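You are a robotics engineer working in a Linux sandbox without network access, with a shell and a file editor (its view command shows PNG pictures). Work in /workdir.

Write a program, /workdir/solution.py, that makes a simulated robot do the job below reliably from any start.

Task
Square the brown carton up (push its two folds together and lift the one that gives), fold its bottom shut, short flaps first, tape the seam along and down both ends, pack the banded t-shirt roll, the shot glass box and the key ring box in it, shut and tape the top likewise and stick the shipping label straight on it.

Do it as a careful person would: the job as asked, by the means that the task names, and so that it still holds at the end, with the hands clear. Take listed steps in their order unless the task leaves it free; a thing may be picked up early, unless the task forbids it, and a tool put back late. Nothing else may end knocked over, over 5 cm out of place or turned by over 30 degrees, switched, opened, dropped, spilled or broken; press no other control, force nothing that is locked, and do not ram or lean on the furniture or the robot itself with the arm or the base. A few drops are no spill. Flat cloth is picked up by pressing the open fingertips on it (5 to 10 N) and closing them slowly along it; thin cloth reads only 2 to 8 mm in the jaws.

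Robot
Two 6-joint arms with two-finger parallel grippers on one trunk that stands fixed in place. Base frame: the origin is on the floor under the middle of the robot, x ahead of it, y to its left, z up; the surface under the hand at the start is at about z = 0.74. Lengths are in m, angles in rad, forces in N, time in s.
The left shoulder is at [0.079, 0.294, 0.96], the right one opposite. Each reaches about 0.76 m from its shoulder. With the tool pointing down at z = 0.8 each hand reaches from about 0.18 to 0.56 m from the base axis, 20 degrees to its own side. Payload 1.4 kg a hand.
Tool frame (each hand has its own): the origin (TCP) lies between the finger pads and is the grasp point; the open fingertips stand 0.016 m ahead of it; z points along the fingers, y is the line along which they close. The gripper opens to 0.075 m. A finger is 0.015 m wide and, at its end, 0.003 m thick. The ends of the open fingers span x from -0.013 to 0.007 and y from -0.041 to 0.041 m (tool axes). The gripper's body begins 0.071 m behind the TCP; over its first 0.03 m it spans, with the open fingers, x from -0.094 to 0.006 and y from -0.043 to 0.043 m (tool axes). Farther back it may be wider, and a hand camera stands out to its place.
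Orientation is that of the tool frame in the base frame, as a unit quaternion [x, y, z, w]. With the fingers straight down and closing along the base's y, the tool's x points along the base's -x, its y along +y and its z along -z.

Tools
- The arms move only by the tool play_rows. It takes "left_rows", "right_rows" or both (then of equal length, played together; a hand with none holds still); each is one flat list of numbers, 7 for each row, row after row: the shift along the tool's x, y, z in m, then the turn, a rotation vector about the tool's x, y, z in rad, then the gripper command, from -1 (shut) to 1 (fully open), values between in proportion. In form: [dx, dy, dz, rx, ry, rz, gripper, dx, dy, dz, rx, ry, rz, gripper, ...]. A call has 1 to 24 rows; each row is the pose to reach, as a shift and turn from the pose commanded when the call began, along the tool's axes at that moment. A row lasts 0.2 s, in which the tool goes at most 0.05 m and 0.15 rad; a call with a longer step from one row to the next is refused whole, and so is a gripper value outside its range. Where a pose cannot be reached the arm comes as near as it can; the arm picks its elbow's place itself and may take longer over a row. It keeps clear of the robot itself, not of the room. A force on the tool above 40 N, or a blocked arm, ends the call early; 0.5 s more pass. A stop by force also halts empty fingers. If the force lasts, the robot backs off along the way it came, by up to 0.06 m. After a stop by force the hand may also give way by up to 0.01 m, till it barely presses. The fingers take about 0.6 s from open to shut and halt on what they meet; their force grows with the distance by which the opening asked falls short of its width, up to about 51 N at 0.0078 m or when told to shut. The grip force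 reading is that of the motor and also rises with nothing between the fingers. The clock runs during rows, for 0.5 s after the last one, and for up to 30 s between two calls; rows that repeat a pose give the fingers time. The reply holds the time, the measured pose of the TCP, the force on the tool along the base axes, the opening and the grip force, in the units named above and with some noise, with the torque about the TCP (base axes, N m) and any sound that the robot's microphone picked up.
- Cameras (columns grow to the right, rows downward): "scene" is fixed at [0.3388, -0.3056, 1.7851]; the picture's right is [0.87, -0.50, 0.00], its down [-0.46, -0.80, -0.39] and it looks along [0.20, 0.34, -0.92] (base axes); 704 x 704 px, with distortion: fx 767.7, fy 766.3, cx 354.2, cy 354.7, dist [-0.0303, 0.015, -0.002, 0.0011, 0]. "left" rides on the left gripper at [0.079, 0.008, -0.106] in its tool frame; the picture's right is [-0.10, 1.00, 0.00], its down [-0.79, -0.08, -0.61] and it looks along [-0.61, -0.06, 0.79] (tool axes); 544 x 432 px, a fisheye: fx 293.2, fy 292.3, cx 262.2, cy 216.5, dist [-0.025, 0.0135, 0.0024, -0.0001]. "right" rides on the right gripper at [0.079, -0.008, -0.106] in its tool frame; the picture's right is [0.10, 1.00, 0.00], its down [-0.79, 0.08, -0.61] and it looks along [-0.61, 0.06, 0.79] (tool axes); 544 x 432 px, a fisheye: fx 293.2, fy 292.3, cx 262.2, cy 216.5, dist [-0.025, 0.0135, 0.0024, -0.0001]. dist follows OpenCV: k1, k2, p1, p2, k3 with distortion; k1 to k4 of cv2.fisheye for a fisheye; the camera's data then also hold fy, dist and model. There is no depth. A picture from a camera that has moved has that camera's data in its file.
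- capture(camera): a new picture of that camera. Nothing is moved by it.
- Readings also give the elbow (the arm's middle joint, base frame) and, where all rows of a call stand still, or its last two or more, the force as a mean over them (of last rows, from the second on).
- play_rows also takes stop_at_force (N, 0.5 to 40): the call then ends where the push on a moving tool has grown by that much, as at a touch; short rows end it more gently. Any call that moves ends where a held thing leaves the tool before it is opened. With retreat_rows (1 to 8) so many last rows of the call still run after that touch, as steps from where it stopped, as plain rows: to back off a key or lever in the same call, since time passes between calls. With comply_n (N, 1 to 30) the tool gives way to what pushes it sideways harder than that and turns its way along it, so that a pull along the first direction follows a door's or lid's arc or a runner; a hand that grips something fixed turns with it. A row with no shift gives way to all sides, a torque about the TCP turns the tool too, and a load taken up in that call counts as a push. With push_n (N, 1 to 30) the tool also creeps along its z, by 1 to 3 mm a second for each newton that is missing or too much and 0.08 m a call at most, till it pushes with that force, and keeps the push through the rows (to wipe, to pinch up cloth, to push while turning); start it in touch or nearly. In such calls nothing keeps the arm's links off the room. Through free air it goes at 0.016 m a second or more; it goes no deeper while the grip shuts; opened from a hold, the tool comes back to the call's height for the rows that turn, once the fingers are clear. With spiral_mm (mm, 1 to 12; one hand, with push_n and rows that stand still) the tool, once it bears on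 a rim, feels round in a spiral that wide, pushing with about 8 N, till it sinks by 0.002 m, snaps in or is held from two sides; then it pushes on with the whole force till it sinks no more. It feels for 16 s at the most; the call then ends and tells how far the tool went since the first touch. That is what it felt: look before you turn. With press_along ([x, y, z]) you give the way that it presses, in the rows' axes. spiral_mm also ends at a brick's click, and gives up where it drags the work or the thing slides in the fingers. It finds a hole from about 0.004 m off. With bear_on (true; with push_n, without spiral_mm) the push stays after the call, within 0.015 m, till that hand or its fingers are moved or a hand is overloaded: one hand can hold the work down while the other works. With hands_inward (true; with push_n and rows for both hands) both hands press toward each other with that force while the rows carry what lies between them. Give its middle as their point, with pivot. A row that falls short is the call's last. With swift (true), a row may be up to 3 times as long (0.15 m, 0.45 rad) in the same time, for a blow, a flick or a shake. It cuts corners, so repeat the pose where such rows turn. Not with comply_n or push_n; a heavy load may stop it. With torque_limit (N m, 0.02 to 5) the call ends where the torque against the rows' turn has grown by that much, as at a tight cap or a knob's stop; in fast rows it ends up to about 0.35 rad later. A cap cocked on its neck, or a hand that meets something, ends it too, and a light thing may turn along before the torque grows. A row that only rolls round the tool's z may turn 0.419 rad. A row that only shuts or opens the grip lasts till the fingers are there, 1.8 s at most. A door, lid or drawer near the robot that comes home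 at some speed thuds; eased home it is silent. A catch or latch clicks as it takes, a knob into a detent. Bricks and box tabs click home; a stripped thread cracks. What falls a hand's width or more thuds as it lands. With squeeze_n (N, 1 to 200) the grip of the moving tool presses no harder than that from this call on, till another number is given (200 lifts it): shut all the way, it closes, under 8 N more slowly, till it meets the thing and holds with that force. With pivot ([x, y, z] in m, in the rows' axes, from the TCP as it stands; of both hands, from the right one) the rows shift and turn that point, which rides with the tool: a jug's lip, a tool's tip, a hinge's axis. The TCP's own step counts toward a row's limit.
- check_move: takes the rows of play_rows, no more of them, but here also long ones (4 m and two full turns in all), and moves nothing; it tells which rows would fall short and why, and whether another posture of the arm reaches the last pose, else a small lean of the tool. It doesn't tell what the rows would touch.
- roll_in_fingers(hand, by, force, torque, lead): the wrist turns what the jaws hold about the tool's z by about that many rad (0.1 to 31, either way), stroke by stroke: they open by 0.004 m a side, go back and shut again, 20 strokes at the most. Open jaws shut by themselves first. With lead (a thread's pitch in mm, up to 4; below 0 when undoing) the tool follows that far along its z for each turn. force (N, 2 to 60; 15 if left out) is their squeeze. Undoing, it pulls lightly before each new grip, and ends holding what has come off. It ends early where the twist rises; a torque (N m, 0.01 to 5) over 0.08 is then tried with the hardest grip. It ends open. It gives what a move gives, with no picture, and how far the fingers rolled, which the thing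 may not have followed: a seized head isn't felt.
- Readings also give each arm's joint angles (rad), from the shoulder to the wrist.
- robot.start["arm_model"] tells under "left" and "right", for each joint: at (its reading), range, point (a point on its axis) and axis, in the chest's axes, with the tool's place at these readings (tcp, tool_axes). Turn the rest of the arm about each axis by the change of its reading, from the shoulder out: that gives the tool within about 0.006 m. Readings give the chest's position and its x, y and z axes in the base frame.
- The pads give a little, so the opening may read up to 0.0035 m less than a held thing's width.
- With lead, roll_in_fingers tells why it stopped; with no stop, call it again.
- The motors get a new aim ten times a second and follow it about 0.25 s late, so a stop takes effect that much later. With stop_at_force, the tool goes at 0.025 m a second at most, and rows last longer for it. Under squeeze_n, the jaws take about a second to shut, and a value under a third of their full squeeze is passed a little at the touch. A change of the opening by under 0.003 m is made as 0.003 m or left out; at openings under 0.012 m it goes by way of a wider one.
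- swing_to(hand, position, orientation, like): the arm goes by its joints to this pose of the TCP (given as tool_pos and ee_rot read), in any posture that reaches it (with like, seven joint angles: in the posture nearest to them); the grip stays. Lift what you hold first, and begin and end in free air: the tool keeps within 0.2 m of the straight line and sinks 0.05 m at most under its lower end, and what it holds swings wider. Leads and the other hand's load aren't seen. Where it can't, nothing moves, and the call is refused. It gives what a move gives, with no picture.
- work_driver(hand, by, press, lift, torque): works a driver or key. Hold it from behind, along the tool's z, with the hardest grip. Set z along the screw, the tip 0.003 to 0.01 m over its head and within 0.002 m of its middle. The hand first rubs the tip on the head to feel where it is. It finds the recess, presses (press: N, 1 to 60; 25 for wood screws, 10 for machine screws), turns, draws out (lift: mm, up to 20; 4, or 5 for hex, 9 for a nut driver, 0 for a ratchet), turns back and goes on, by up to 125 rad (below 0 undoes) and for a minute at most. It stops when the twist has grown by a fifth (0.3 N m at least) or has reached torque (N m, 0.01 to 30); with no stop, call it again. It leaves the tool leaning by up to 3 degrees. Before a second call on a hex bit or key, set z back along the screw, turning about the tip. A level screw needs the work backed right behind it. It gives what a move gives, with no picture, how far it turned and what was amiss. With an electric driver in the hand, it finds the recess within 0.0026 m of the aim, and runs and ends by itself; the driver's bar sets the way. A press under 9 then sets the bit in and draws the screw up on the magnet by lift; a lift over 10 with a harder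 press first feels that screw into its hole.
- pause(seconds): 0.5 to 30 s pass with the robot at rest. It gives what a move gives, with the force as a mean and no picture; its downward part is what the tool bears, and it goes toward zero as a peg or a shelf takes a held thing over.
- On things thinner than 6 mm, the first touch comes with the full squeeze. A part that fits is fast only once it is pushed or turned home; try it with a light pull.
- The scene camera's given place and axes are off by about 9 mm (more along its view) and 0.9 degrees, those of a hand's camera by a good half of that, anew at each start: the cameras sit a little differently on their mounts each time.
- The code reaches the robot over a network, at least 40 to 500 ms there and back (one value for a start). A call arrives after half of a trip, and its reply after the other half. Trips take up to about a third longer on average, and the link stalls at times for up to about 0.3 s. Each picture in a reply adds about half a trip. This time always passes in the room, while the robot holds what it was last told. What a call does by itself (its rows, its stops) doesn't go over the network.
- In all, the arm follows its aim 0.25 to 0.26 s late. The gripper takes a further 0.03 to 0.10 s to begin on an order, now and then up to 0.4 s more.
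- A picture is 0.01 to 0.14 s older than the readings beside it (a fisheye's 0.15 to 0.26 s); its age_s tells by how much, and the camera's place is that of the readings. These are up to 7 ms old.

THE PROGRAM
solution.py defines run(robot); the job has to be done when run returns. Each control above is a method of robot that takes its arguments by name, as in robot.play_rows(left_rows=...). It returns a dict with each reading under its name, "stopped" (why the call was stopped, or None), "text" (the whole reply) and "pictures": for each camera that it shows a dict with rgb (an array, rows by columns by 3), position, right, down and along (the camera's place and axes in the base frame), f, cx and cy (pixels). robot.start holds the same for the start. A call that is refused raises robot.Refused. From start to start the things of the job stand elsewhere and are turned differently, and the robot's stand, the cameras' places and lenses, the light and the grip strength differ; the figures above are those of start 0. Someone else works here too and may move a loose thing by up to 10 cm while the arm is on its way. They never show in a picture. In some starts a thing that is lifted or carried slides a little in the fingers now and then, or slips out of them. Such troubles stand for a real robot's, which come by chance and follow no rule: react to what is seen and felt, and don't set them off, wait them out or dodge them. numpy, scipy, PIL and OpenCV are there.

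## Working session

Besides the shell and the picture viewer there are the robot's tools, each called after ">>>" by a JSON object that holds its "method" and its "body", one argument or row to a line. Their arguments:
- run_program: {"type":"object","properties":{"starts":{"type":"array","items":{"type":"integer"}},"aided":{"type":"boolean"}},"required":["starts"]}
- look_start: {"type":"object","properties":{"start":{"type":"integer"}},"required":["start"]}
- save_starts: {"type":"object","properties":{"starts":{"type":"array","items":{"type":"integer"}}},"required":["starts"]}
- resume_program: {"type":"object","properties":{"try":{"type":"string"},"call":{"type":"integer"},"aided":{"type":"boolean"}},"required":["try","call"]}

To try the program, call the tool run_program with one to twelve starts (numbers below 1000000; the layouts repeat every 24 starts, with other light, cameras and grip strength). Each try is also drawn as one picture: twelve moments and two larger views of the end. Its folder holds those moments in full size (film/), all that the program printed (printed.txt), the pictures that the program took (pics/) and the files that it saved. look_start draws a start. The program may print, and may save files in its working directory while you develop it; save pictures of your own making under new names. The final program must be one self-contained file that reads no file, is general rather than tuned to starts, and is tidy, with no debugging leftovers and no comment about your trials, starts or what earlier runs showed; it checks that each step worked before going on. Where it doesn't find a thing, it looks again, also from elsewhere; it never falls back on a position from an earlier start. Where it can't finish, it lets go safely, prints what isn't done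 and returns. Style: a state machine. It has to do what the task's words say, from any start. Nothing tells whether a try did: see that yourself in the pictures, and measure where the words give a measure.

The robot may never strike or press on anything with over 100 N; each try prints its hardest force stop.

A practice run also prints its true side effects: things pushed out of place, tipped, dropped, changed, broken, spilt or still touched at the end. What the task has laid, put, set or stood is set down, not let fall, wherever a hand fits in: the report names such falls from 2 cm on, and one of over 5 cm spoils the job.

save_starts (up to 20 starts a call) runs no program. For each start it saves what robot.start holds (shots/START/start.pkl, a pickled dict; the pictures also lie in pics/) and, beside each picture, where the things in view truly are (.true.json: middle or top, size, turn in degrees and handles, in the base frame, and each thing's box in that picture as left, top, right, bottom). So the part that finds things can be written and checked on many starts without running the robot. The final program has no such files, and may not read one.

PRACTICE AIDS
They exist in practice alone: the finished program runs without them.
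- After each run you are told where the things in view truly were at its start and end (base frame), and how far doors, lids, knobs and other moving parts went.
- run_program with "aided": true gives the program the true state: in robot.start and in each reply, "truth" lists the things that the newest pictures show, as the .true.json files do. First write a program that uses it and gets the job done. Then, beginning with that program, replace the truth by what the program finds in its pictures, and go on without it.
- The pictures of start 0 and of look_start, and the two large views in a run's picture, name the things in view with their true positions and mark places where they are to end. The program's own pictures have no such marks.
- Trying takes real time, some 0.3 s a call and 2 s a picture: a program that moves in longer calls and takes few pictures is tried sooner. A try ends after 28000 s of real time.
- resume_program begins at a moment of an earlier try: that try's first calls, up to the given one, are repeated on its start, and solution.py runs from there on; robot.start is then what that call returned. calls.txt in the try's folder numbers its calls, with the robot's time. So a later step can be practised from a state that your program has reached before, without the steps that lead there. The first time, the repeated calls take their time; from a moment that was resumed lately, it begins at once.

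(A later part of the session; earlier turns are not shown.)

```bash
cd /workdir; cat src/7_* dev/harness.py
```

```text
# ------------------------------------------------------------------------------------------------ looking and handling

Held = namedtuple("Held", "name grip home")


def aside_pose(arm, azimuth):
    """A hand drawn in near its shoulder, swung outward by the azimuth."""
    axes = rot(UP, arm.side * azimuth)
    return pose(arm.base + axes @ [0.24, 0, 0.04], axes @ axes_zx([0.3, 0, -1], -X))


def carried(name, grip):
    """The load of a thing that is held by the given grip."""
    back = inv(grip)
    if name == GUN:
        balls = np.column_stack([apply(back, GUN_BALLS[:, :3]), GUN_BALLS[:, 3]])
        return Load(balls, GUN_WEIGHT, apply(back, GUN_MIDDLE), apply(back, ROLLER))
    length, width, height = GOODS[name].size
    centres = apply(back, grid([(width - length) / 2, 0, (length - width) / 2], [0], [height / 2]))
    return Load(np.column_stack([centres, [0.03] * 3]), 1.0, centres[1])


def jaws_for(name):
    return 0.06 if name == GUN else GOODS[name].size[1] + 0.02


class Bench:
    """What is known of the things on the table, and the ways to find them, take them and put them down."""

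    def __init__(self, robot):
        self.rig = Rig(robot)
        self.eyes = Eyes(self.rig)
        self.arms = self.left, self.right = self.rig.arms
        self.carton, self.places, self.clutter = None, {}, np.zeros(MAP_SHAPE)

    def room(self, *skip):
        boxes = [b for name, T in self.places.items() if name not in skip for b in thing_boxes(name, T)]
        return Room(boxes + (self.carton.boxes() if self.carton and CARTON not in skip else []), self.clutter)

    def travel(self, arm, goal, width=None, margin=0.02):
        arm.travel(goal, self.room(), width, margin)

    def rest(self, arm, azimuth=0):
        if not near(arm.goal, aside_pose(arm, azimuth), 0.02, 8):
            self.travel(arm, aside_pose(arm, azimuth), margin=0.015)

    def clear_view(self, points, arms, allowed=0.03):
        """Swings those of the arms aside that hide the points from the scene camera."""
        for arm in arms:
            if self.eyes.hidden(points, arm) > allowed:
                self.rest(arm, min((0, 20, 40, 60, -15), key=lambda azimuth: 0.0002 * abs(azimuth)
                                   + max(self.eyes.hidden(points, arm, aside_pose(arm, azimuth)), allowed)))

    def peer(self, arm, target):
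        """A picture of a place from a hand's camera."""
        def eye(turn, pitch, distance):
            way = heading(arm.bearing(target) + turn)
            along = way * cos(pitch) - UP * sin(pitch)
            return [tip(target - distance * along, axes_zx(along, -way - UP) @ rot(Y, 18), CAMERA_IN_TOOL)]

        options = itertools.product((0, -25, 25), (40, 55, 70, 85, 100), (0.25, 0.3, 0.35))
        best = choose(arm, eye, options, replace(self.room(), other_arm=arm.other.shape()), hand_balls(WIDE_OPEN),
                      lambda turn, pitch, distance: 0.002 * (abs(turn) + abs(pitch - 80)))
        self.travel(arm, eye(*best)[0], WIDE_OPEN)
        return self.eyes.hand(arm)

    def views(self, points, arms):
        """Views of some points: from above, then with the arms swung right out, then from the hands' cameras."""
        if self.eyes.last.outside(points).mean() < 0.5:
            self.clear_view(points, arms)
            yield self.eyes.scene()
            for arm in arms:
                self.rest(arm, 60)
            yield self.eyes.scene()
        middle = points.mean(0)
        for arm in sorted(arms, key=lambda arm: -arm.side * middle[1]):
            for shift in ((0, 0), (0.12, 0), (-0.08, 0), (0, 0.13), (0, -0.13)):
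                with suppress(Trouble):
                    yield self.peer(arm, middle + [*shift, 0])
            self.rest(arm, 20)

    def search(self, what, finder, points, arms=None):
        for view in self.views(points, self.arms if arms is None else arms):
            found = finder(view)
            if found is not None:
                return found
        raise Trouble(f"the {what} is not to be seen")

    def find(self, name, arms=None):
        """Finds a loose thing afresh, near where it was last seen."""
        was = self.places[name]
        points = np.vstack([box_points(b, 3) for b in thing_boxes(name, was)])
        self.places[name] = self.search(name, lambda view: find_thing(view, name, was), points, arms)
        return self.places[name]

    def find_carton(self, arms=None):
        guess = self.carton
        points = np.vstack([box_points(b, 3) for b in guess.boxes()])
        self.carton = self.search(CARTON, lambda view: find_carton(view, guess), points, arms)
        return self.carton

    def approach(self, name, arm, pose_for, width, arms=None):
        """Brings a hand to the pose that `pose_for` gives for a thing's place, and makes sure that the thing is still there."""
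        for _ in range(3):
            place = self.places[name]
            self.travel(arm, pose_for(place), width, 0.015)
            if still_there(self.eyes.hand(arm), name, place) or still_there(self.eyes.scene(), name, place):
                return place
            if near(self.find(name, arms), place, 0.005, 4):
                self.travel(arm, pose_for(place), width, 0.015)
                return place
        raise Trouble(f"the {name} does not stay in its place")

    def pick_up(self, name, arm, grip_for, arms=None):
        """Takes a thing from the table by the grip that `grip_for` gives for its place, and returns that grip."""
        width, squeeze = (HANDLE_WIDTH, 200) if name == GUN else (GOODS[name].size[1], GOODS[name].squeeze)
        place = self.approach(name, arm, lambda T: backed(T @ grip_for(T), 0.065), jaws_for(name), arms)
        grip = grip_for(place)
        arm.move(place @ grip, step=0.02)
        if abs(arm.grip(0, squeeze) - width) > 0.006:
            raise Trouble(f"the {name} is not in the jaws")
        del self.places[name]
        arm.held, arm.load = Held(name, grip, place), carried(name, grip)
        arm.move(raised(place @ grip, 0.06), step=0.02)
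        if arm.opening < width - 0.008:
            raise Trouble(f"the {name} has slipped out")
        return grip

    def set_down(self, arm, place):
        name, T = arm.held.name, place @ arm.held.grip
        self.travel(arm, raised(T, 0.05))
        arm.move(raised(T, 0.003), step=0.015)
        arm.load = Load()
        arm.move(raised(T, -0.002), hold=1)
        arm.grip(jaws_for(name))
        arm.held, self.places[name] = None, place
        arm.move(backed(T, 0.065))

    def let_go(self, arm):
        """After a setback: sets down what a hand holds, or else draws it clear."""
        if arm.held and arm.opening > 0.01:
            arm.move(raised(arm.at, 0.03), ORIGIN, step=0.015)
            return self.set_down(arm, arm.held.home)
        if arm.held:
            name, grip, home = arm.held
            self.places[name] = level(*(arm.at @ inv(grip))[:2, 3], home[2, 3], yaw_of(home))
        arm.held, arm.load = None, Load()
        arm.move(arm.at, ORIGIN)
        arm.grip(max(arm.opening, 0.02))
        ways = [raised(backed(arm.at, back), up) for back, up in ((0.045, 0.015), (0.02, 0.035), (0, 0.04), (0.04, 0))]
        ways = [T for T in ways if arm.reach(T) > 0.03]
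        if ways:
            arm.move(ways[0], step=0.015)

    def free_spot(self, name, spots, liked, arm, grips, room):
        """The place for a thing, of the spots (x, y, yaw), that is clear and near the liked one, and where the hand can
        take it by each kind of grip; `grips` lists for each kind the grips that would do."""
        outline = np.vstack([box_points(b, 4) for b in thing_boxes(name, pose())])
        places = np.array([level(x, y, liked[2, 3], yaw) for x, y, yaw in spots])
        points = outline @ np.swapaxes(places[:, :3, :3], 1, 2) + places[:, None, :3, 3]
        clear = np.minimum(room.distances(points).min((1, 2)), points[..., 0].min(1) - TABLE_EDGE + 0.015)
        cost = 12 * np.maximum(0.025 - clear, 0) + 0.06 * self.eyes.last.outside(points).any(1)
        cost += np.linalg.norm(spots[:, :2] - liked[:2, 3], axis=1) + 0.0005 * np.abs(wrapped(spots[:, 2] - yaw_of(liked)))
        best = np.argsort(cost)[:1500]
        best = best[clear[best] > 0.003]
        if not len(best):
            raise Trouble(f"there is no room for the {name}")
        tool = hand_balls(jaws_for(name))
        eases = np.min([np.max([ease(arm, places[best, None] @ [grip, raised(grip, 0.06), backed(grip, 0.065)], room, tool)
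                                for grip in kind], 0) for kind in grips], 0)
        k = np.argmin(cost[best] + 3 * np.maximum(0.2 - eases, 0))
        note("spot", name, spots[best[k]], round(clear[best[k]], 3), round(eases[k], 2))
        return places[best[k]]




# =============================== DEV HARNESS ===============================
import json, time, pickle, base64, os, sys, traceback
np.set_printoptions(precision=3, suppress=True, linewidth=220)
RESUME, DRY, STOP_AT, USE_TRUTH, CHECKS = None, False, None, {"carton", "gun", "label"}, True
_log = None
def note(*a):
    global _log
    if DRY: return print("   ", *a)
    _log = _log or open("log.txt", "a")
    print(*[round(x, 4) if isinstance(x, float) else x for x in a], file=_log, flush=True)
class Counted:
    def __init__(self, robot, n=0):
        self._r = robot; self.n = n; self.start = robot.start; self.Refused = robot.Refused; self.truth = {}; self.truth_list = []
    def __getattr__(self, k):
        f = getattr(self._r, k)
        def call(**kw):
            self.n += 1
            out = f(**kw)
            if k == "capture":
                self.truth_list = out.get("truth") or []
                self.truth = {t["name"].replace("brown carton ", ""): t for t in self.truth_list}
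            elif not DRY:
                for l in out["text"].split("\n"):
                    if l and not l.startswith(("time", "left_", "right_", "chest", "left joints", "right joints", "stops so far")): note("   >> #%d" % self.n, l[:130])
                with open("moves.txt", "a") as m:
                    for h in ("left", "right"):
                        if h + "_rows" in kw:
                            A = getattr(JOB, h); T = A.true_pose(pose(out[h + "_tool_pos"], Rotation.from_quat(out[h + "_ee_rot"]).as_matrix()))
                            print("#%d" % self.n, JOB.state, where().split(":")[0], h[0], len(kw[h + "_rows"]) // 7, "at", (1000 * T[:3, 3]).round().astype(int), "F", np.round(out[h + "_force"]).astype(int), "q", np.round(out[h + "_joint angles"], 2), "gap", out[h + "_finger_gap"], file=m)
            return out
        return call
TRUE_NAME = {"t-shirt roll": "banded t-shirt roll", "shot glass box": "shot glass box", "key ring box": "key ring box", GUN: "red tape gun", LABEL: "shipping label"}
WALLS = ("left", "back", "right", "front")
def true_carton(T, guess=None):
    w = [T[n]["now"] for n in ("left wall", "right wall") if n in T] + [180 - T[n]["now"] for n in ("back wall",) if n in T]
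    if not w and guess is None: return None
    def fit(shear):
        c = Carton(np.eye(4), shear); a, b = [], []
        for k, n in enumerate(WALLS):
            p = c.hinge(k)[:3, 3]
            for name, q, key in ((n + " top flap", p, "pivot"), (n + " bottom flap", p * [1, 1, -1], "pivot"), ("brown carton" if k == 3 else n + " wall", p * [1, 1, 0], "centre")):
                if name in T: a.append(q); b.append(T[name][key])
        a, b = np.array(a), np.array(b)
        if len(a) < 3 or np.linalg.svd(a - a.mean(0))[1][1] < 0.02: return None
        R = Rotation.align_vectors(b - b.mean(0), a - a.mean(0))[0].as_matrix()
        return pose(b.mean(0) - R @ a.mean(0), R)
    shear = w[0] - 90 if w else 0.0
    K = fit(shear)
    if K is None: return None
    c = Carton(K, shear, *[tuple(T.get("%s %s flap" % (n, e), {}).get("now", np.nan) for n in WALLS) for e in ("top", "bottom")])
    if guess is None: return c.reversed()
    half = lambda c: Carton(c.frame @ pose(axes=rot(UP, 180)), c.shear, c.flaps[2:] + c.flaps[:2], c.under[2:] + c.under[:2])
    c = min((c, half(c), c.reversed(), half(c.reversed())), key=lambda c: apart(c.frame, guess.frame)[1])
    fill = lambda a, b: tuple(float(y if np.isnan(x) else x) for x, y in zip(a, b))
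    return replace(c, flaps=fill(c.flaps, guess.flaps), under=fill(c.under, guess.under))
def tidy_carton(c):
    if c is None: return None
    F = c.frame
    if c.standing: return c.at(level(*F[:3, 3], yaw_of(F)))
    return lying(*F[:2, 3], yaw_of(F), c.shear)
def true_thing(T, name, was=None):
    t = T.get(TRUE_NAME[name])
    if t is None: return None
    if name == GUN: return level(*t["handles"][0][:2], GUN_HEIGHT, t["yaw"])
    if name == LABEL: return level(*t["centre"][:2], LABEL_HEIGHT, t["yaw"] + 90)
    yaw = t["yaw"] if was is None else yaw_of(was) + wrapped(t["yaw"] - yaw_of(was), 180)
    return level(*t["centre"][:2], TABLE, yaw)
def true_gun(T, nominal):
    t = T.get("red tape gun")
    if not t: return None
    h, c = np.array(t["handles"][0]), np.array(t["centre"])
    R = Rotation.align_vectors([unit(c - h)], [unit(nominal[:3, :3] @ [0.0935, 0.0175, 0])])[0].as_matrix()
    return pose(h, R @ nominal[:3, :3])
def show_carton(c):
    return "None" if c is None else "c %s yaw %.1f up %.2f shear %.0f flaps %s" % (c.frame[:3, 3], yaw_of(c.frame), c.frame[2, 2], c.shear, np.round(c.flaps))
def show_pose(T): return "None" if T is None else "%s yaw %.1f" % (T[:3, 3], yaw_of(T))
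def versus(a, b):
    if isinstance(a, Carton): return "%s shear %.0f flaps %s" % (versus(a.frame, b.frame), a.shear - b.shear, np.round(np.subtract(a.flaps, b.flaps)))
    return "%s %.1f" % ((1000 * (a - b)[:3, 3]).round(1), wrapped(yaw_of(a) - yaw_of(b), 180))
def plain(x): return ("carton", x.frame, x.shear, x.flaps, x.under) if isinstance(x, Carton) else x
def record(kind, view, *args):
    if DRY: return
    with open("views.pkl", "ab") as f:
        pickle.dump(dict(kind=kind, n=view.n, camera=view.name, state=JOB.state, done=JOB.steps_done, truth=view.truth_list, blockers=view.blockers,
                         correction=inv(view.given) @ view.pose, args=[plain(a) for a in args], at={a.name: a.at for a in JOB.arms}, read={a.name: a.read for a in JOB.arms},
                         opening={a.name: a.opening for a in JOB.arms}, held={a.name: a.held and tuple(a.held) for a in JOB.arms}, places=JOB.places, carton=plain(JOB.carton)), f)
def _tag(view, name):
    r = JOB.rig.robot; view.truth, view.truth_list, view.n, view.name = r.truth, r.truth_list, r.n, name
    record("view", view); return view
_scene, _wrist = Eyes.scene, Eyes.hand
Eyes.scene = lambda self: _tag(_scene(self), "scene")
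Eyes.hand = lambda self, arm: _tag(_wrist(self, arm), arm.name)
_still = still_there
def still_there(view, name, place):
    record("still_there", view, name, place)
    spot, likeness = LOOKS[name].fit(view, (*place[:2, 3], yaw_of(place)), 0.4)
    note("  #%d %s still_there" % (view.n, view.name), name, round(likeness, 2), None if spot is None else ((spot - [*place[:2, 3], yaw_of(place)]) * [1000, 1000, 1]).round(1))
    return DRY or _still(view, name, place)
_real = {n: globals().get(n) for n in ("find_flat", "find_carton", "find_thing", "gun_grip", "label_error")}
def _both(key, name, view, args, true, show):
    record(name, view, *args)
    found, t0 = None, time.process_time()
    if _real[name] and key not in USE_TRUTH: found = _real[name](view, *args)
    head = ["  #%d %s %s" % (view.n, view.name, name), *[a for a in args if isinstance(a, str)]]
    if key in USE_TRUTH:
        if not DRY: note(*head, "true:", show(true))
        return true
    note(*head, show(found), *(["| off", versus(found, true)] if true is not None and found is not None and not DRY else []), "(%.1fs)" % (time.process_time() - t0))
    return found
def find_flat(view, *a): return _both("flat", "find_flat", view, a, tidy_carton(true_carton(view.truth)), show_carton)
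def find_carton(view, guess, *a): return _both("carton", "find_carton", view, (guess, *a), tidy_carton(true_carton(view.truth, guess)), show_carton)
def find_thing(view, name, was=None, *a): return _both("thing", "find_thing", view, (name, was, *a), true_thing(view.truth, name, was), show_pose)
def gun_grip(view, tool, grip):
    G = true_gun(view.truth, tool @ inv(grip))
    return _both("gun", "gun_grip", view, (tool, grip), None if G is None else inv(G) @ tool, lambda g: "None" if g is None else "roller off %s" % (1000 * (apply(tool @ inv(g), ROLLER) - apply(tool @ inv(grip), ROLLER))))
def label_error(view, goal, tool): return _both("label", "label_error", view, (goal, tool), np.eye(4), show_pose)
def check(tag, S=None):
    if DRY or not CHECKS: return
    view = JOB.eyes.scene(); record("check", view, tag, JOB.carton)
    T = view.truth
    if not T: return note("  check", tag, "#%d" % view.n)
    c = true_carton(T, JOB.carton); extra = ""
    if S is not None and c is not None and JOB.left.held:
        G = true_gun(T, JOB.left.at @ inv(JOB.left.held.grip))
        if G is not None: extra = "true roller %s" % np.round(1000 * apply(inv(raised(c.frame, HALF_HIGH)) @ G, ROLLER))
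    note("  check", tag, "#%d" % view.n, show_carton(c), extra)
def where():
    f, out = sys._getframe(), []
    while f and f.f_code.co_name != JOB.state: out.append(f.f_code.co_name); f = f.f_back
    return "%s:%s" % (f and f.f_lineno, "<".join(n for n in out[2:] if n not in ("go", "move", "play", "_play_dbg", "_ideal", "dry_check"))[-40:])
_play = Rig.play
def _play_dbg(self, paths, pushes=None, **o):
    for h, p in paths.items():
        r = h.reach(np.array(p))
        if r.min() < 0.02: note("!!REACH", JOB.state, where(), h.name, round(r.min(), 2), h.solve(p[int(np.argmin(r))])[0], p[int(np.argmin(r))][:3, 3])
    if DRY: dry_check(self, paths)
    return _play(self, paths, pushes, **o)
Rig.play = _play_dbg
class Stop(Exception): pass
def snapshot(job):
    d = {k: plain(v) for k, v in vars(job).items() if k not in ("rig", "eyes", "setbacks", "arms", "left", "right")}
    d["clutter"] = job.clutter.astype(np.float16)
    arms = [dict({k: v for k, v in vars(a).items() if k not in ("rig", "other")}, load=tuple(a.load), held=a.held and tuple(a.held)) for a in job.arms]
    v = job.eyes.last
    cam = v and dict(position=v.given[:3, 3], right=v.given[:3, 0], down=v.given[:3, 1], along=v.given[:3, 2], f=v.focal[0], fy=v.focal[1], cx=v.centre[0], cy=v.centre[1], dist=list(v.lens), shape=v.rgb.shape)
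    return dict(n=job.rig.robot.n, job=d, arms=arms, last={k: v for k, v in job.rig.last.items() if k not in ("pictures", "truth", "arm_model")}, cam=cam, numbers=job.eyes.calibration.numbers)
def restore(job, d):
    for k, v in d["job"].items(): setattr(job, k, Carton(*v[1:]) if isinstance(v, tuple) and v and isinstance(v[0], str) and v[0] == "carton" else v)
    job.clutter = job.clutter.astype(float); job.rig.robot.n = d["n"]; job.eyes.calibration = Calibration(d["numbers"])
    for a, v in zip(job.arms, d["arms"]): vars(a).update(v, load=Load(*v["load"]), held=v["held"] and Held(*v["held"]))
    if d["cam"]: job.eyes.last = job.eyes.calibration.correct(View(dict(d["cam"], rgb=np.zeros(d["cam"]["shape"]))))
_step = Job.step
def _step_dbg(self):
    n = self.rig.robot.n
    if not DRY: pickle.dump(snapshot(self), open("ck_%04d_%s.pkl" % (n, self.state), "wb"))
    if STOP_AT and (self.state, self.steps_done) == STOP_AT or self.state == STOP_AT: raise Stop()
    note("== %s #%d t=%.0f" % (self.state, n, self.rig.last["time"]))
    try: _step(self)
    except Trouble as t:
        note("** TROUBLE", self.state, "#%d" % self.rig.robot.n, str(t)[:200], ["%s:%d" % (f.name, f.lineno) for f in traceback.extract_tb(sys.exc_info()[2])][2:5]); self.troubles = getattr(self, "troubles", 0) + 1
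        if self.troubles > MAX_TROUBLES: check("trouble"); raise Stop()
        raise
Job.step = _step_dbg
MAX_TROUBLES = 99
def run(robot):
    global JOB
    counted = Counted(robot)
    if RESUME:
        d = pickle.loads(base64.b64decode(RESUME)); counted.start = d["last"]
    JOB = Job(counted)
    if RESUME: restore(JOB, d)
    try: JOB.run()
    except Stop: pass
    except Exception: note(traceback.format_exc()); raise
    note("== END", JOB.state, "#%d t=%.0f" % (counted.n, JOB.rig.last["time"]))

def at_state(name):
    global restore
    r = restore
    def restore(job, d): r(job, d); job.state = name
```

```bash
cd /workdir; cat src/6_*; cat dev/lib.py
```

```text
# ------------------------------------------------------------------------------------------------------- calibration

# Patches that are easy to know again, as (x, y, height, half length, half width) in mm in the thing's frame.
LANDMARKS = {"t-shirt roll": [(0, 0, 39, 32, 15)], "shot glass box": [(0, 0, 45, 42, 20)], "key ring box": [(0, 0, 26, 43, 22)],
             GUN: [(127, 27, 55, 44, 44)], LABEL: [(-22, 0, 75, 30, 46), (38, 0, 75, 30, 46)],
             CARTON: [(x, y, z, 28, 28) for x, z in ((180, 4), (30, 12), (-180, 8)) for y in (-115, 115)]}


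def landmarks(view, places):
    """The patches that a view shows on the things, each as its middle and its look about that middle."""
    marks = []
    for name, T in places.items():
        for x, y, z, half_length, half_width in np.array(LANDMARKS[name]) / 1000:
            middle = np.array([*apply(T, [x, y, 0])[:2], TABLE + z])
            points = middle + grid(np.arange(-half_length, half_length, 0.003), np.arange(-half_width, half_width, 0.003), [0]) @ T[:3, :3].T
            if view.shows(points).all():
                marks.append((middle, Look(points - middle * [1, 1, 0], view.sample(view.tones, points))))
    return marks


def track(view, middle, look, span):
    """The pixel where a landmark shows, up to `span` from where it should."""
    def likeness(spots):
        return look.likeness(view, placed(look.points, spots))

    spots = grid(*[c + np.arange(-span, span + 0.001, 0.004) for c in middle[:2]], [0])
    if view.outside(middle, 10) or (view.eye - middle) @ UP < 0.4 * np.linalg.norm(view.eye - middle):
        return None
    spot, score = polish(likeness, spots[np.argmax(likeness(spots))], (0.002, 0.002, 3), 3)
    if score > 0.6 and view.shows(placed(look.points, spot[None])).mean() > 0.95:
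        return view.project([*spot[:2], middle[2]])
    return None


class Calibration:
    """How the cameras sit on their mounts and how far the arms are from their readings. Each of its numbers counts in
    units of the error that is to be expected."""

    SCENE = np.array([0.009, 0.009, 0.014, 0.013, 0.013, 0.013])
    MOUNT = np.array([0.004, 0.004, 0.004, 0.006, 0.006, 0.006])
    JOINTS, SAG = np.radians([0.4, 0.4, 0.4, 3.5, 0.5, 3.5]), np.radians([0, 0.6, 0.1, 0, -0.6, 0])
    BASE = 0.0015

    def __init__(self, numbers=np.zeros(36)):
        def nudge(change):
            return pose(change[:3], Rotation.from_rotvec(change[3:]).as_matrix())

        self.numbers, self.scene, self.mounts, self.links = numbers, nudge(self.SCENE * numbers[:6]), {}, {}
        for side, own in ((1.0, numbers[6:21]), (-1.0, numbers[21:])):
            # However the joints are off, the tool is about where it is read while it points down ahead of its shoulder.
            home, offsets = pose([0.35, 0.3 * side, 0.85], DOWN), self.SAG + self.JOINTS * own[6:12]
            shift = home[:3, 3] - Links(side, offsets).true_pose(home)[:3, 3] + self.BASE * own[12:]
            self.mounts[side], self.links[side] = nudge(self.MOUNT * own[:6]), Links(side, offsets, shift)

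    def correct(self, view, side=None, read=None):
        """Sets a view's pose; for a hand's camera it takes the arm's side and the tool's pose as read."""
        if side is None:
            view.pose = view.given @ self.scene
        else:
            view.pose = self.links[side].true_pose(read) @ inv(read) @ view.given @ self.mounts[side]
        return view

    def place(self, scene, seen):
        """Where a point of known height lies that the scene camera, taken as given, puts at `seen`."""
        camera = scene.given @ self.scene
        ray = camera[:3, :3] @ apply(inv(scene.given), seen)
        return camera[:3, 3] + ray * (seen[2] - camera[2, 3]) / ray[2]

    def misses(self, scene, sightings):
        """By how much the landmarks are missed in the hands' cameras, at their distance."""
        misses = []
        for side, read, view, marks, pixels in sightings:
            points = np.array([self.place(scene, mark) for mark in marks])
            self.correct(view, side, read)
            misses.append((view.project(points) - pixels) / view.focal * np.linalg.norm(points - view.eye, axis=1, keepdims=True))
        return np.vstack(misses)

    def fitted(self, scene, sightings, noise):
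        def residuals(numbers):
            off = Calibration(numbers).misses(scene, sightings) / noise
            square = (off ** 2).sum(1, keepdims=True) + 1e-9
            return np.concatenate([(off * np.sqrt(6 * np.log1p(square / 6) / square)).ravel(), numbers])

        return Calibration(least_squares(residuals, self.numbers, max_nfev=30).x)


def calibrated(scene, marks, hand_views):
    """Fits the calibration to the landmarks, which it looks for ever closer in the views from the hands."""
    fit = Calibration()
    for span, noise in ((0.06, 0.005), (0.016, 0.002)):
        sightings = []
        for side, read, view in hand_views:
            found = [(middle, track(fit.correct(view, side, read), fit.place(scene, middle), look, span)) for middle, look in marks]
            found = [pair for pair in found if pair[1] is not None]
            if found:
                sightings.append((side, read, view, *zip(*found)))
        if min(sum(sighting[0] == side for sighting in sightings) for side in (1, -1)) < 5:
            raise Trouble("the hands' cameras do not find the landmarks")
        fit = fit.fitted(scene, sightings, noise)
    misses = np.linalg.norm(fit.misses(scene, sightings), axis=1)
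    note("calibration", len(marks), len(misses), np.percentile(1000 * misses, [50, 90]), [np.degrees(l.offsets).round(1) for l in fit.links.values()])
    if np.median(misses) > 0.004:
        raise Trouble("the cameras and the arms do not agree")
    return fit


class Eyes:
    """The three cameras, brought into line with the arms."""

    def __init__(self, rig):
        self.rig, self.calibration, self.last = rig, Calibration(), None

    def scene(self):
        centres, radii = zip(*[arm.shape() for arm in self.rig.arms])
        self.last = self.calibration.correct(View(self.rig.picture("scene"), (np.vstack(centres), np.hstack(radii) + 0.008)))
        return self.last

    def hand(self, arm):
        picture = self.rig.picture(arm.name)
        centres, radii = zip([part[8:22] for part in arm.shape()], arm.other.shape())
        return self.calibration.correct(View(picture, (np.vstack(centres), np.hstack(radii))), arm.side, arm.read)

    def hidden(self, points, arm, T=None):
        """The share of the points that an arm hides from the scene camera."""
        centres, radii = arm.shape(T)
        return self.last.hidden(points, (centres, radii + 0.008)).mean()


import glob,json,pickle,os,sys,time
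exec(compile("".join(open(f).read() for f in sorted(glob.glob('/workdir/src/*.py'))),'src','exec'))
np.set_printoptions(precision=3, suppress=True, linewidth=220)
def picture(p):
    p=p.replace('.png',''); d=json.load(open(p+'.json')); d['rgb']=cv2.imread(p+'.png')[...,::-1]; return d
def save(n,im,g=1): cv2.imwrite(f'/workdir/tmp/{n}.png',(255*(np.clip(im,0,255)[...,::-1]/255.)**g).astype(np.uint8))
def sheet(n,ims,cols,g=1):
    H=max(i.shape[0] for i in ims);W=max(i.shape[1] for i in ims)
    ims=[cv2.copyMakeBorder(np.ascontiguousarray(i).astype(np.uint8),0,H-i.shape[0]+2,0,W-i.shape[1]+2,0) for i in ims]
    while len(ims)%cols: ims.append(np.zeros_like(ims[0]))
    save(n,np.vstack([np.hstack(ims[k:k+cols]) for k in range(0,len(ims),cols)]),g)
def label_im(im,t): im=np.ascontiguousarray(im); cv2.putText(im,str(t),(3,12),0,0.42,(0,255,0),1); return im
def records(d):
    out=[]
    with open(d+'/views.pkl','rb') as f:
        while True:
            try: out.append(pickle.load(f))
            except EOFError: break
    files=sorted([f for f in glob.glob(d+'/pics/*.png') if not os.path.basename(f).startswith('000')],key=lambda f:int(os.path.basename(f).split('_')[0]))
    ns=[r['n'] for r in out if r['kind']=='view']; file=dict(zip(ns[::-1],files[::-1]))
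    for r in out:
        r['file']=file.get(r['n']); r['dir']=d; r['args']=[Carton(*a[1:]) if isinstance(a,tuple) and a and isinstance(a[0],str) and a[0]=='carton' else a for a in r['args']]
        r['T']={t['name'].replace('brown carton ',''):t for t in r['truth']}
    return out
def view_of(r,correction=None):
    v=View(picture(r['file']),r['blockers']); v.pose=v.given@(r['correction'] if correction is None else correction); return v
def rundirs(*ns): return [d for n in ns for d in sorted(glob.glob('/workdir/runs/%03d_*'%n),key=lambda d:int(d.split('start')[-1].split('_')[0]))]
_h=open('/workdir/dev/harness.py').read(); exec(_h[_h.index('TRUE_NAME ='):_h.index('def plain')])
def true_camera(v,T,report=False):
    """correction of the scene camera from things with truth"""
    P,U=[],[]
    for n in (*GOODS,LABEL):
        t=true_thing(T,n)
        if t is None: continue
        sp,l=LOOKS[n].find(v,t[:2,3]-0.04,t[:2,3]+0.04)
        if l>0.75:
            z=np.median(LOOKS[n].points[:,2]); P.append([*t[:2,3],z]); U.append(v.project([sp[0],sp[1],z]))
    P,U=np.array(P),np.array(U); keep=v.pose
    def res(c):
        v.pose=v.given@pose(c[:3]*[0.006,0.006,0.012],Rotation.from_rotvec(0.009*c[3:]).as_matrix())
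        return np.concatenate([((v.project(P)-U)/0.6).ravel(),c])
    r=res(least_squares(res,np.zeros(6)).x); C=inv(v.given)@v.pose; v.pose=keep
    if report: print('   true cam',len(P),'px rms %.2f'%(0.6*np.sqrt((r[:-6]**2).mean())),r[-6:])
    return C
def on_level(v,px,z):
    p=np.array([0.4,0,z])
    for _ in range(8):
        J=np.column_stack([(v.project(p+1e-4*e)-v.project(p))/1e-4 for e in (X,Y)]); p[:2]+=np.linalg.solve(J,px-v.project(p))
    return p

HANDS=("left","right"); SIDE={"left":1.0,"right":-1.0}
```

```bash
cd /workdir; cat runs/079_*/log.txt | tail -30; grep -n "shut_long" runs/079_*/moves.txt; ls runs/079_*/pics | tail -12
```

```text
  #141 scene still_there tape gun 0.95 [0.2 0.  0. ]
== close #149 t=341
  #151 scene find_carton true: c [0.366 0.063 0.866] yaw 72.5 up 1.00 shear 9 flaps [ 0.  0. -0. -2.]
  #152 scene find_carton true: c [0.366 0.063 0.866] yaw 72.5 up 1.00 shear 9 flaps [ 0.  0. -0. -2.]
== fold_short #152 t=346
fold left 0 (np.float64(0.0), -20, -1)
  #161 scene find_carton true: c [0.361 0.062 0.866] yaw 70.1 up 1.00 shear 7 flaps [23. -2. -0. -1.]
fold left 2 (np.float64(-0.03), 20, 1)
  #170 scene find_carton true: c [0.364 0.063 0.866] yaw 69.2 up 1.00 shear 6 flaps [23. -1. 22. -2.]
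  check swept #174 c [0.366 0.064 0.866] yaw 69.0 up 1.00 shear 3 flaps [96. -2. 90. -2.] 
  #177 scene find_carton true: c [0.366 0.065 0.866] yaw 69.0 up 1.00 shear 3 flaps [51. -2. 48. -2.]
  #178 scene find_carton true: c [0.366 0.065 0.866] yaw 69.0 up 1.00 shear 3 flaps [51. -2. 48. -2.]
== latch #178 t=405
  check skid #181 c [0.373 0.078 0.866] yaw 69.5 up 1.00 shear 3 flaps [94. -2. 85. -1.] 
  check bent #186 c [0.37  0.082 0.868] yaw 69.5 up 1.00 shear 2 flaps [93. 68. 87. -1.] 
  check finger #190 c [0.372 0.079 0.867] yaw 69.2 up 1.00 shear 3 flaps [89. 70. 88. -1.] 
  check pressed #194 c [0.371 0.08  0.866] yaw 69.2 up 1.00 shear 3 flaps [90. 90. 90. -1.] 
  #198 scene find_carton true: c [0.372 0.079 0.866] yaw 69.1 up 1.00 shear 2 flaps [89. 45. 84. -1.]
  #199 scene find_carton true: c [0.372 0.079 0.866] yaw 69.1 up 1.00 shear 2 flaps [89. 45. 84. -1.]
== shut_long #199 t=453
  #200 scene find_thing tape gun [0.531 0.257 0.769] yaw 79.2 (0.5s)
  #201 scene find_carton true: c [0.372 0.079 0.866] yaw 69.1 up 1.00 shear 2 flaps [89. 45. 84. -1.]
fold right 3 (np.float64(0.0), 40, 1)
  #212 scene find_carton true: c [ 0.423 -0.007  0.865] yaw 25.5 up 1.00 shear 0 flaps [89. 39. 86. 20.]
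  check shut #218 c [0.424 0.002 0.865] yaw 32.1 up 1.00 shear 1 flaps [90. 90. 90. 41.] 
  #222 scene find_carton true: c [ 0.426 -0.003  0.865] yaw 34.8 up 1.00 shear 3 flaps [89. 71. 89. 48.]
  #223 scene find_carton true: c [ 0.426 -0.003  0.865] yaw 34.8 up 1.00 shear 3 flaps [89. 71. 89. 49.]
** TROUBLE shut_long #223 a long flap is not down ['shut_long:1590']
  check trouble #224 c [ 0.426 -0.003  0.865] yaw 34.8 up 1.00 shear 3 flaps [89. 71. 89. 49.] 
== END shut_long #224 t=505
49:#202 shut_long 1566 r 12 at [ 434   19 1013] F [-2 -2 -1] q [ 0.62  0.46  0.    1.21  0.87  1.2  -0.45] gap 0.0496
50:#203 shut_long 1566 r 3 at [442  46 977] F [-4 -3 -2] q [ 0.65  0.56  0.    1.2   0.77  1.21 -0.43] gap 0.0496
51:#204 shut_long 1566 r 5 at [443  47 978] F [2 1 2] q [ 0.66  0.56  0.    1.2   0.76  1.21 -0.42] gap 0.0026
52:#205 shut_long 1566 r 12 at [451 -80 978] F [ 0  0 -1] q [0.51 0.23 0.   1.68 0.55 1.57 0.04] gap 0.0026
53:#206 shut_long 1566 r 1 at [450 -82 980] F [ 0  1 -2] q [0.51 0.22 0.   1.67 0.57 1.57 0.04] gap 0.0026
54:#207 shut_long 1566 r 18 at [427 -14 986] F [-2  1 14] q [ 1.01  0.51  0.    1.62  0.32  2.72 -0.36] gap 0.0032
55:#208 shut_long 1566 r 6 at [442 -49 975] F [2 4 1] q [ 0.82  0.35  0.    1.64  0.51  2.25 -0.08] gap 0.0026
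56:#209 shut_long 1566 r 5 at [441 -48 974] F [1 2 1] q [ 0.81  0.34  0.    1.64  0.51  2.23 -0.08] gap 0.0396
57:#210 shut_long 1566 r 2 at [400 -48 997] F [3 4 2] q [0.89 0.25 0.   1.65 0.67 2.26 0.  ] gap 0.0396
58:#211 shut_long 1566 r 11 at [ 300 -303 1003] F [-1  1  0] q [-0.01 -0.23  0.    1.92  1.15  1.57 -0.01] gap 0.0396
59:#213 shut_long 1578 l 12 at [338  36 987] F [0 1 1] q [ 0.81 -0.06  0.    2.05  0.44  1.63 -0.49] gap 0.0
60:#214 shut_long 1579 r 13 at [ 477  -43 1028] F [-5 -2 -3] q [ 0.42  0.56  0.    0.99  1.1   0.98 -0.82] gap 0.0696
61:#215 shut_long 1580 r 2 at [480 -43 984] F [6 2 2] q [ 0.42  0.56  0.    1.17  0.94  0.98 -0.83] gap 0.0696
62:#216 shut_long 1583 l 13 at [355   0 944] F [1 0 5] q [ 0.85  0.14  0.    2.    0.32  1.66 -0.47] gap 0.0
63:#216 shut_long 1583 r 13 at [465 -18 970] F [ 2 -1  2] q [ 0.48  0.53  0.    1.26  0.84  1.01 -0.76] gap 0.0697
64:#217 shut_long 1583 l 12 at [357  -3 932] F [-1  0  9] q [ 0.86  0.16  0.    2.02  0.26  1.67 -0.47] gap 0.0
65:#217 shut_long 1583 r 12 at [465  -8 953] F [ 1 -4 16] q [ 0.51  0.51  0.    1.37  0.7   1.06 -0.71] gap 0.0701
66:#219 shut_long 1586 l 3 at [362  -8 938] F [-4  5  0] q [ 0.86  0.16  0.    2.02  0.22  1.68 -0.47] gap 0.0
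67:#219 shut_long 1586 r 3 at [463 -10 947] F [-5 -4 15] q [ 0.52  0.51  0.    1.4   0.69  1.08 -0.72] gap 0.0698
68:#220 shut_long 1587 l 2 at [359  -5 982] F [-1  2 -3] q [ 0.86  0.12  0.    1.87  0.45  1.67 -0.47] gap 0.0
69:#221 shut_long 1589 l 12 at [ 285  299 1007] F [0 0 0] q [ 0.01 -0.24  0.    1.93  1.21  1.56 -0.01] gap 0.0
241_scene.json
241_scene.png
253_scene.json
253_scene.png
259_scene.json
259_scene.png
263_scene.json
263_scene.png
264_scene.json
264_scene.png
265_scene.json
265_scene.png
```

```bash
cd /workdir; cat dev/pic; dev/pic 79 3 1.5 201 212 218 222; cat dev/e29.py
```

```text
#!/usr/bin/env python3
# pic run cols scale call... -> tmp/a.png ; scene pictures are cropped to the work area
import sys
exec(open('/workdir/dev/lib.py').read())
run=sys.argv[1]; d=[x for x in glob.glob('/workdir/runs/%03d_*'%int(run.split(':')[0])) if ':' not in run or x.endswith('start'+run.split(':')[1])][0]
R={r['n']:r for r in records(d) if r['kind']=='view'}; ims=[]; sc=float(sys.argv[3])
for n in sys.argv[4:]:
    r=R[int(n)]; v=view_of(r); im=v.rgb
    if r['camera']=='scene':
        c=r['carton']; u=v.project(c[1][:3,3] if c else [0.42,0.03,0.8]).astype(int); h=int(globals().get('H',150))
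        im=im[max(u[1]-h,0):u[1]+h,max(u[0]-h,0):u[0]+h]
    else: im=cv2.resize(im[::-1,::-1],None,fx=0.6,fy=0.6,interpolation=cv2.INTER_AREA)
    ims.append(label_im(cv2.resize(im,None,fx=sc,fy=sc,interpolation=cv2.INTER_CUBIC),n))
sheet('a',ims,int(sys.argv[2]),0.8)
def shut_long(g, F, A, s0=0.04, off=50, p=55, w=0.07):
    def spot(h, a, s, r=0.06):
        e = SIDE[h]; a = rad(a)
        return np.array([s, e * (0.0767 - r * np.sin(a) + 0.004 * np.cos(a)), 0.051 + r * np.cos(a) + 0.002 * np.sin(a)])
    RL = axes_zx([0.4, -0.9, -1], [0, 1, 0]); across = heading(off + 90)
    def L(a): return F @ tip(spot("left", a, -0.055), RL)
    def R(a):
        pr = spot("right", a, s0 + 0.027, 0.056) + across * w / 2
        return holdpose(F, pr[0], off, p, pr[2], pr[1])
    def f(h, a, n): return F[:3, :3] @ [0, -SIDE[h] * np.cos(rad(a)) * 0.6, -1] * n
    must(g.travel("left", moved(L(A[1] - 15), F[:3, 1] * 0.01), shape(F, A), 0.0, 0.015))
    must(g.travel("right", up(R(A[3] - 10), 0.04), shape(F, A), w, 0.015))
    seq = ((40, 0), (50, 1), (60, 2), (70, 3.5), (80, 5), (90, 7))
    must(g.go(left=[L(k[0]) for k in seq], push=dict(left=[f("left", *k) for k in seq]), step=0.008)); s1(g, "left"); F = seam(kp(g), 25)
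    must(g.go(right=[R(k[0]) for k in seq], push=dict(right=[f("right", *k) for k in seq]), step=0.008)); s1(g, "right"); kp(g)
    g.picture("right")
    g.go(push=dict(left=[0, 0, 0], right=[0, 0, -14])); g.go(left=up(L(85), 0.05)); s1(g, "left off")
    return seam(kp(g, "held"), 25)
def run(robot):
    try: go(robot)
    except Abort: pass
def go(robot):
    g = dev_rig(robot); F = g.obj; A = [95, 45, 95, 45]; B = shape(F, A)
    F = shut_long(g, F, A); S = up(F, 0.053); ck(g, "held", F); need(g, "front bottom flap", 75)
    must(g.travel("left", up(G2 @ HB, 0.06), [carton_box(F, 0.06)] + gb(G2) + ROLL, 0.06)); kp(g)
    must(g.go(left=G2 @ HB, step=0.02)); g.go(jaws={"left": 0}, hold=5); log(g.opening("left")); s1(g, "held")
    carry_gun(g, HB); must(g.go(left=up(G2 @ HB, 0.08), step=0.02)); st(g, "lifted"); kp(g); ck(g, "lifted", F)
    must(g.travel("left", gunpose(S, -0.15, -0.04, 90) @ HB, [carton_box(F, 0.055)] + ROLL, None, 0.02)); st(g, "pre"); g.picture("left"); g.picture("right"); kp(g); ck(g, "pre", F)
```

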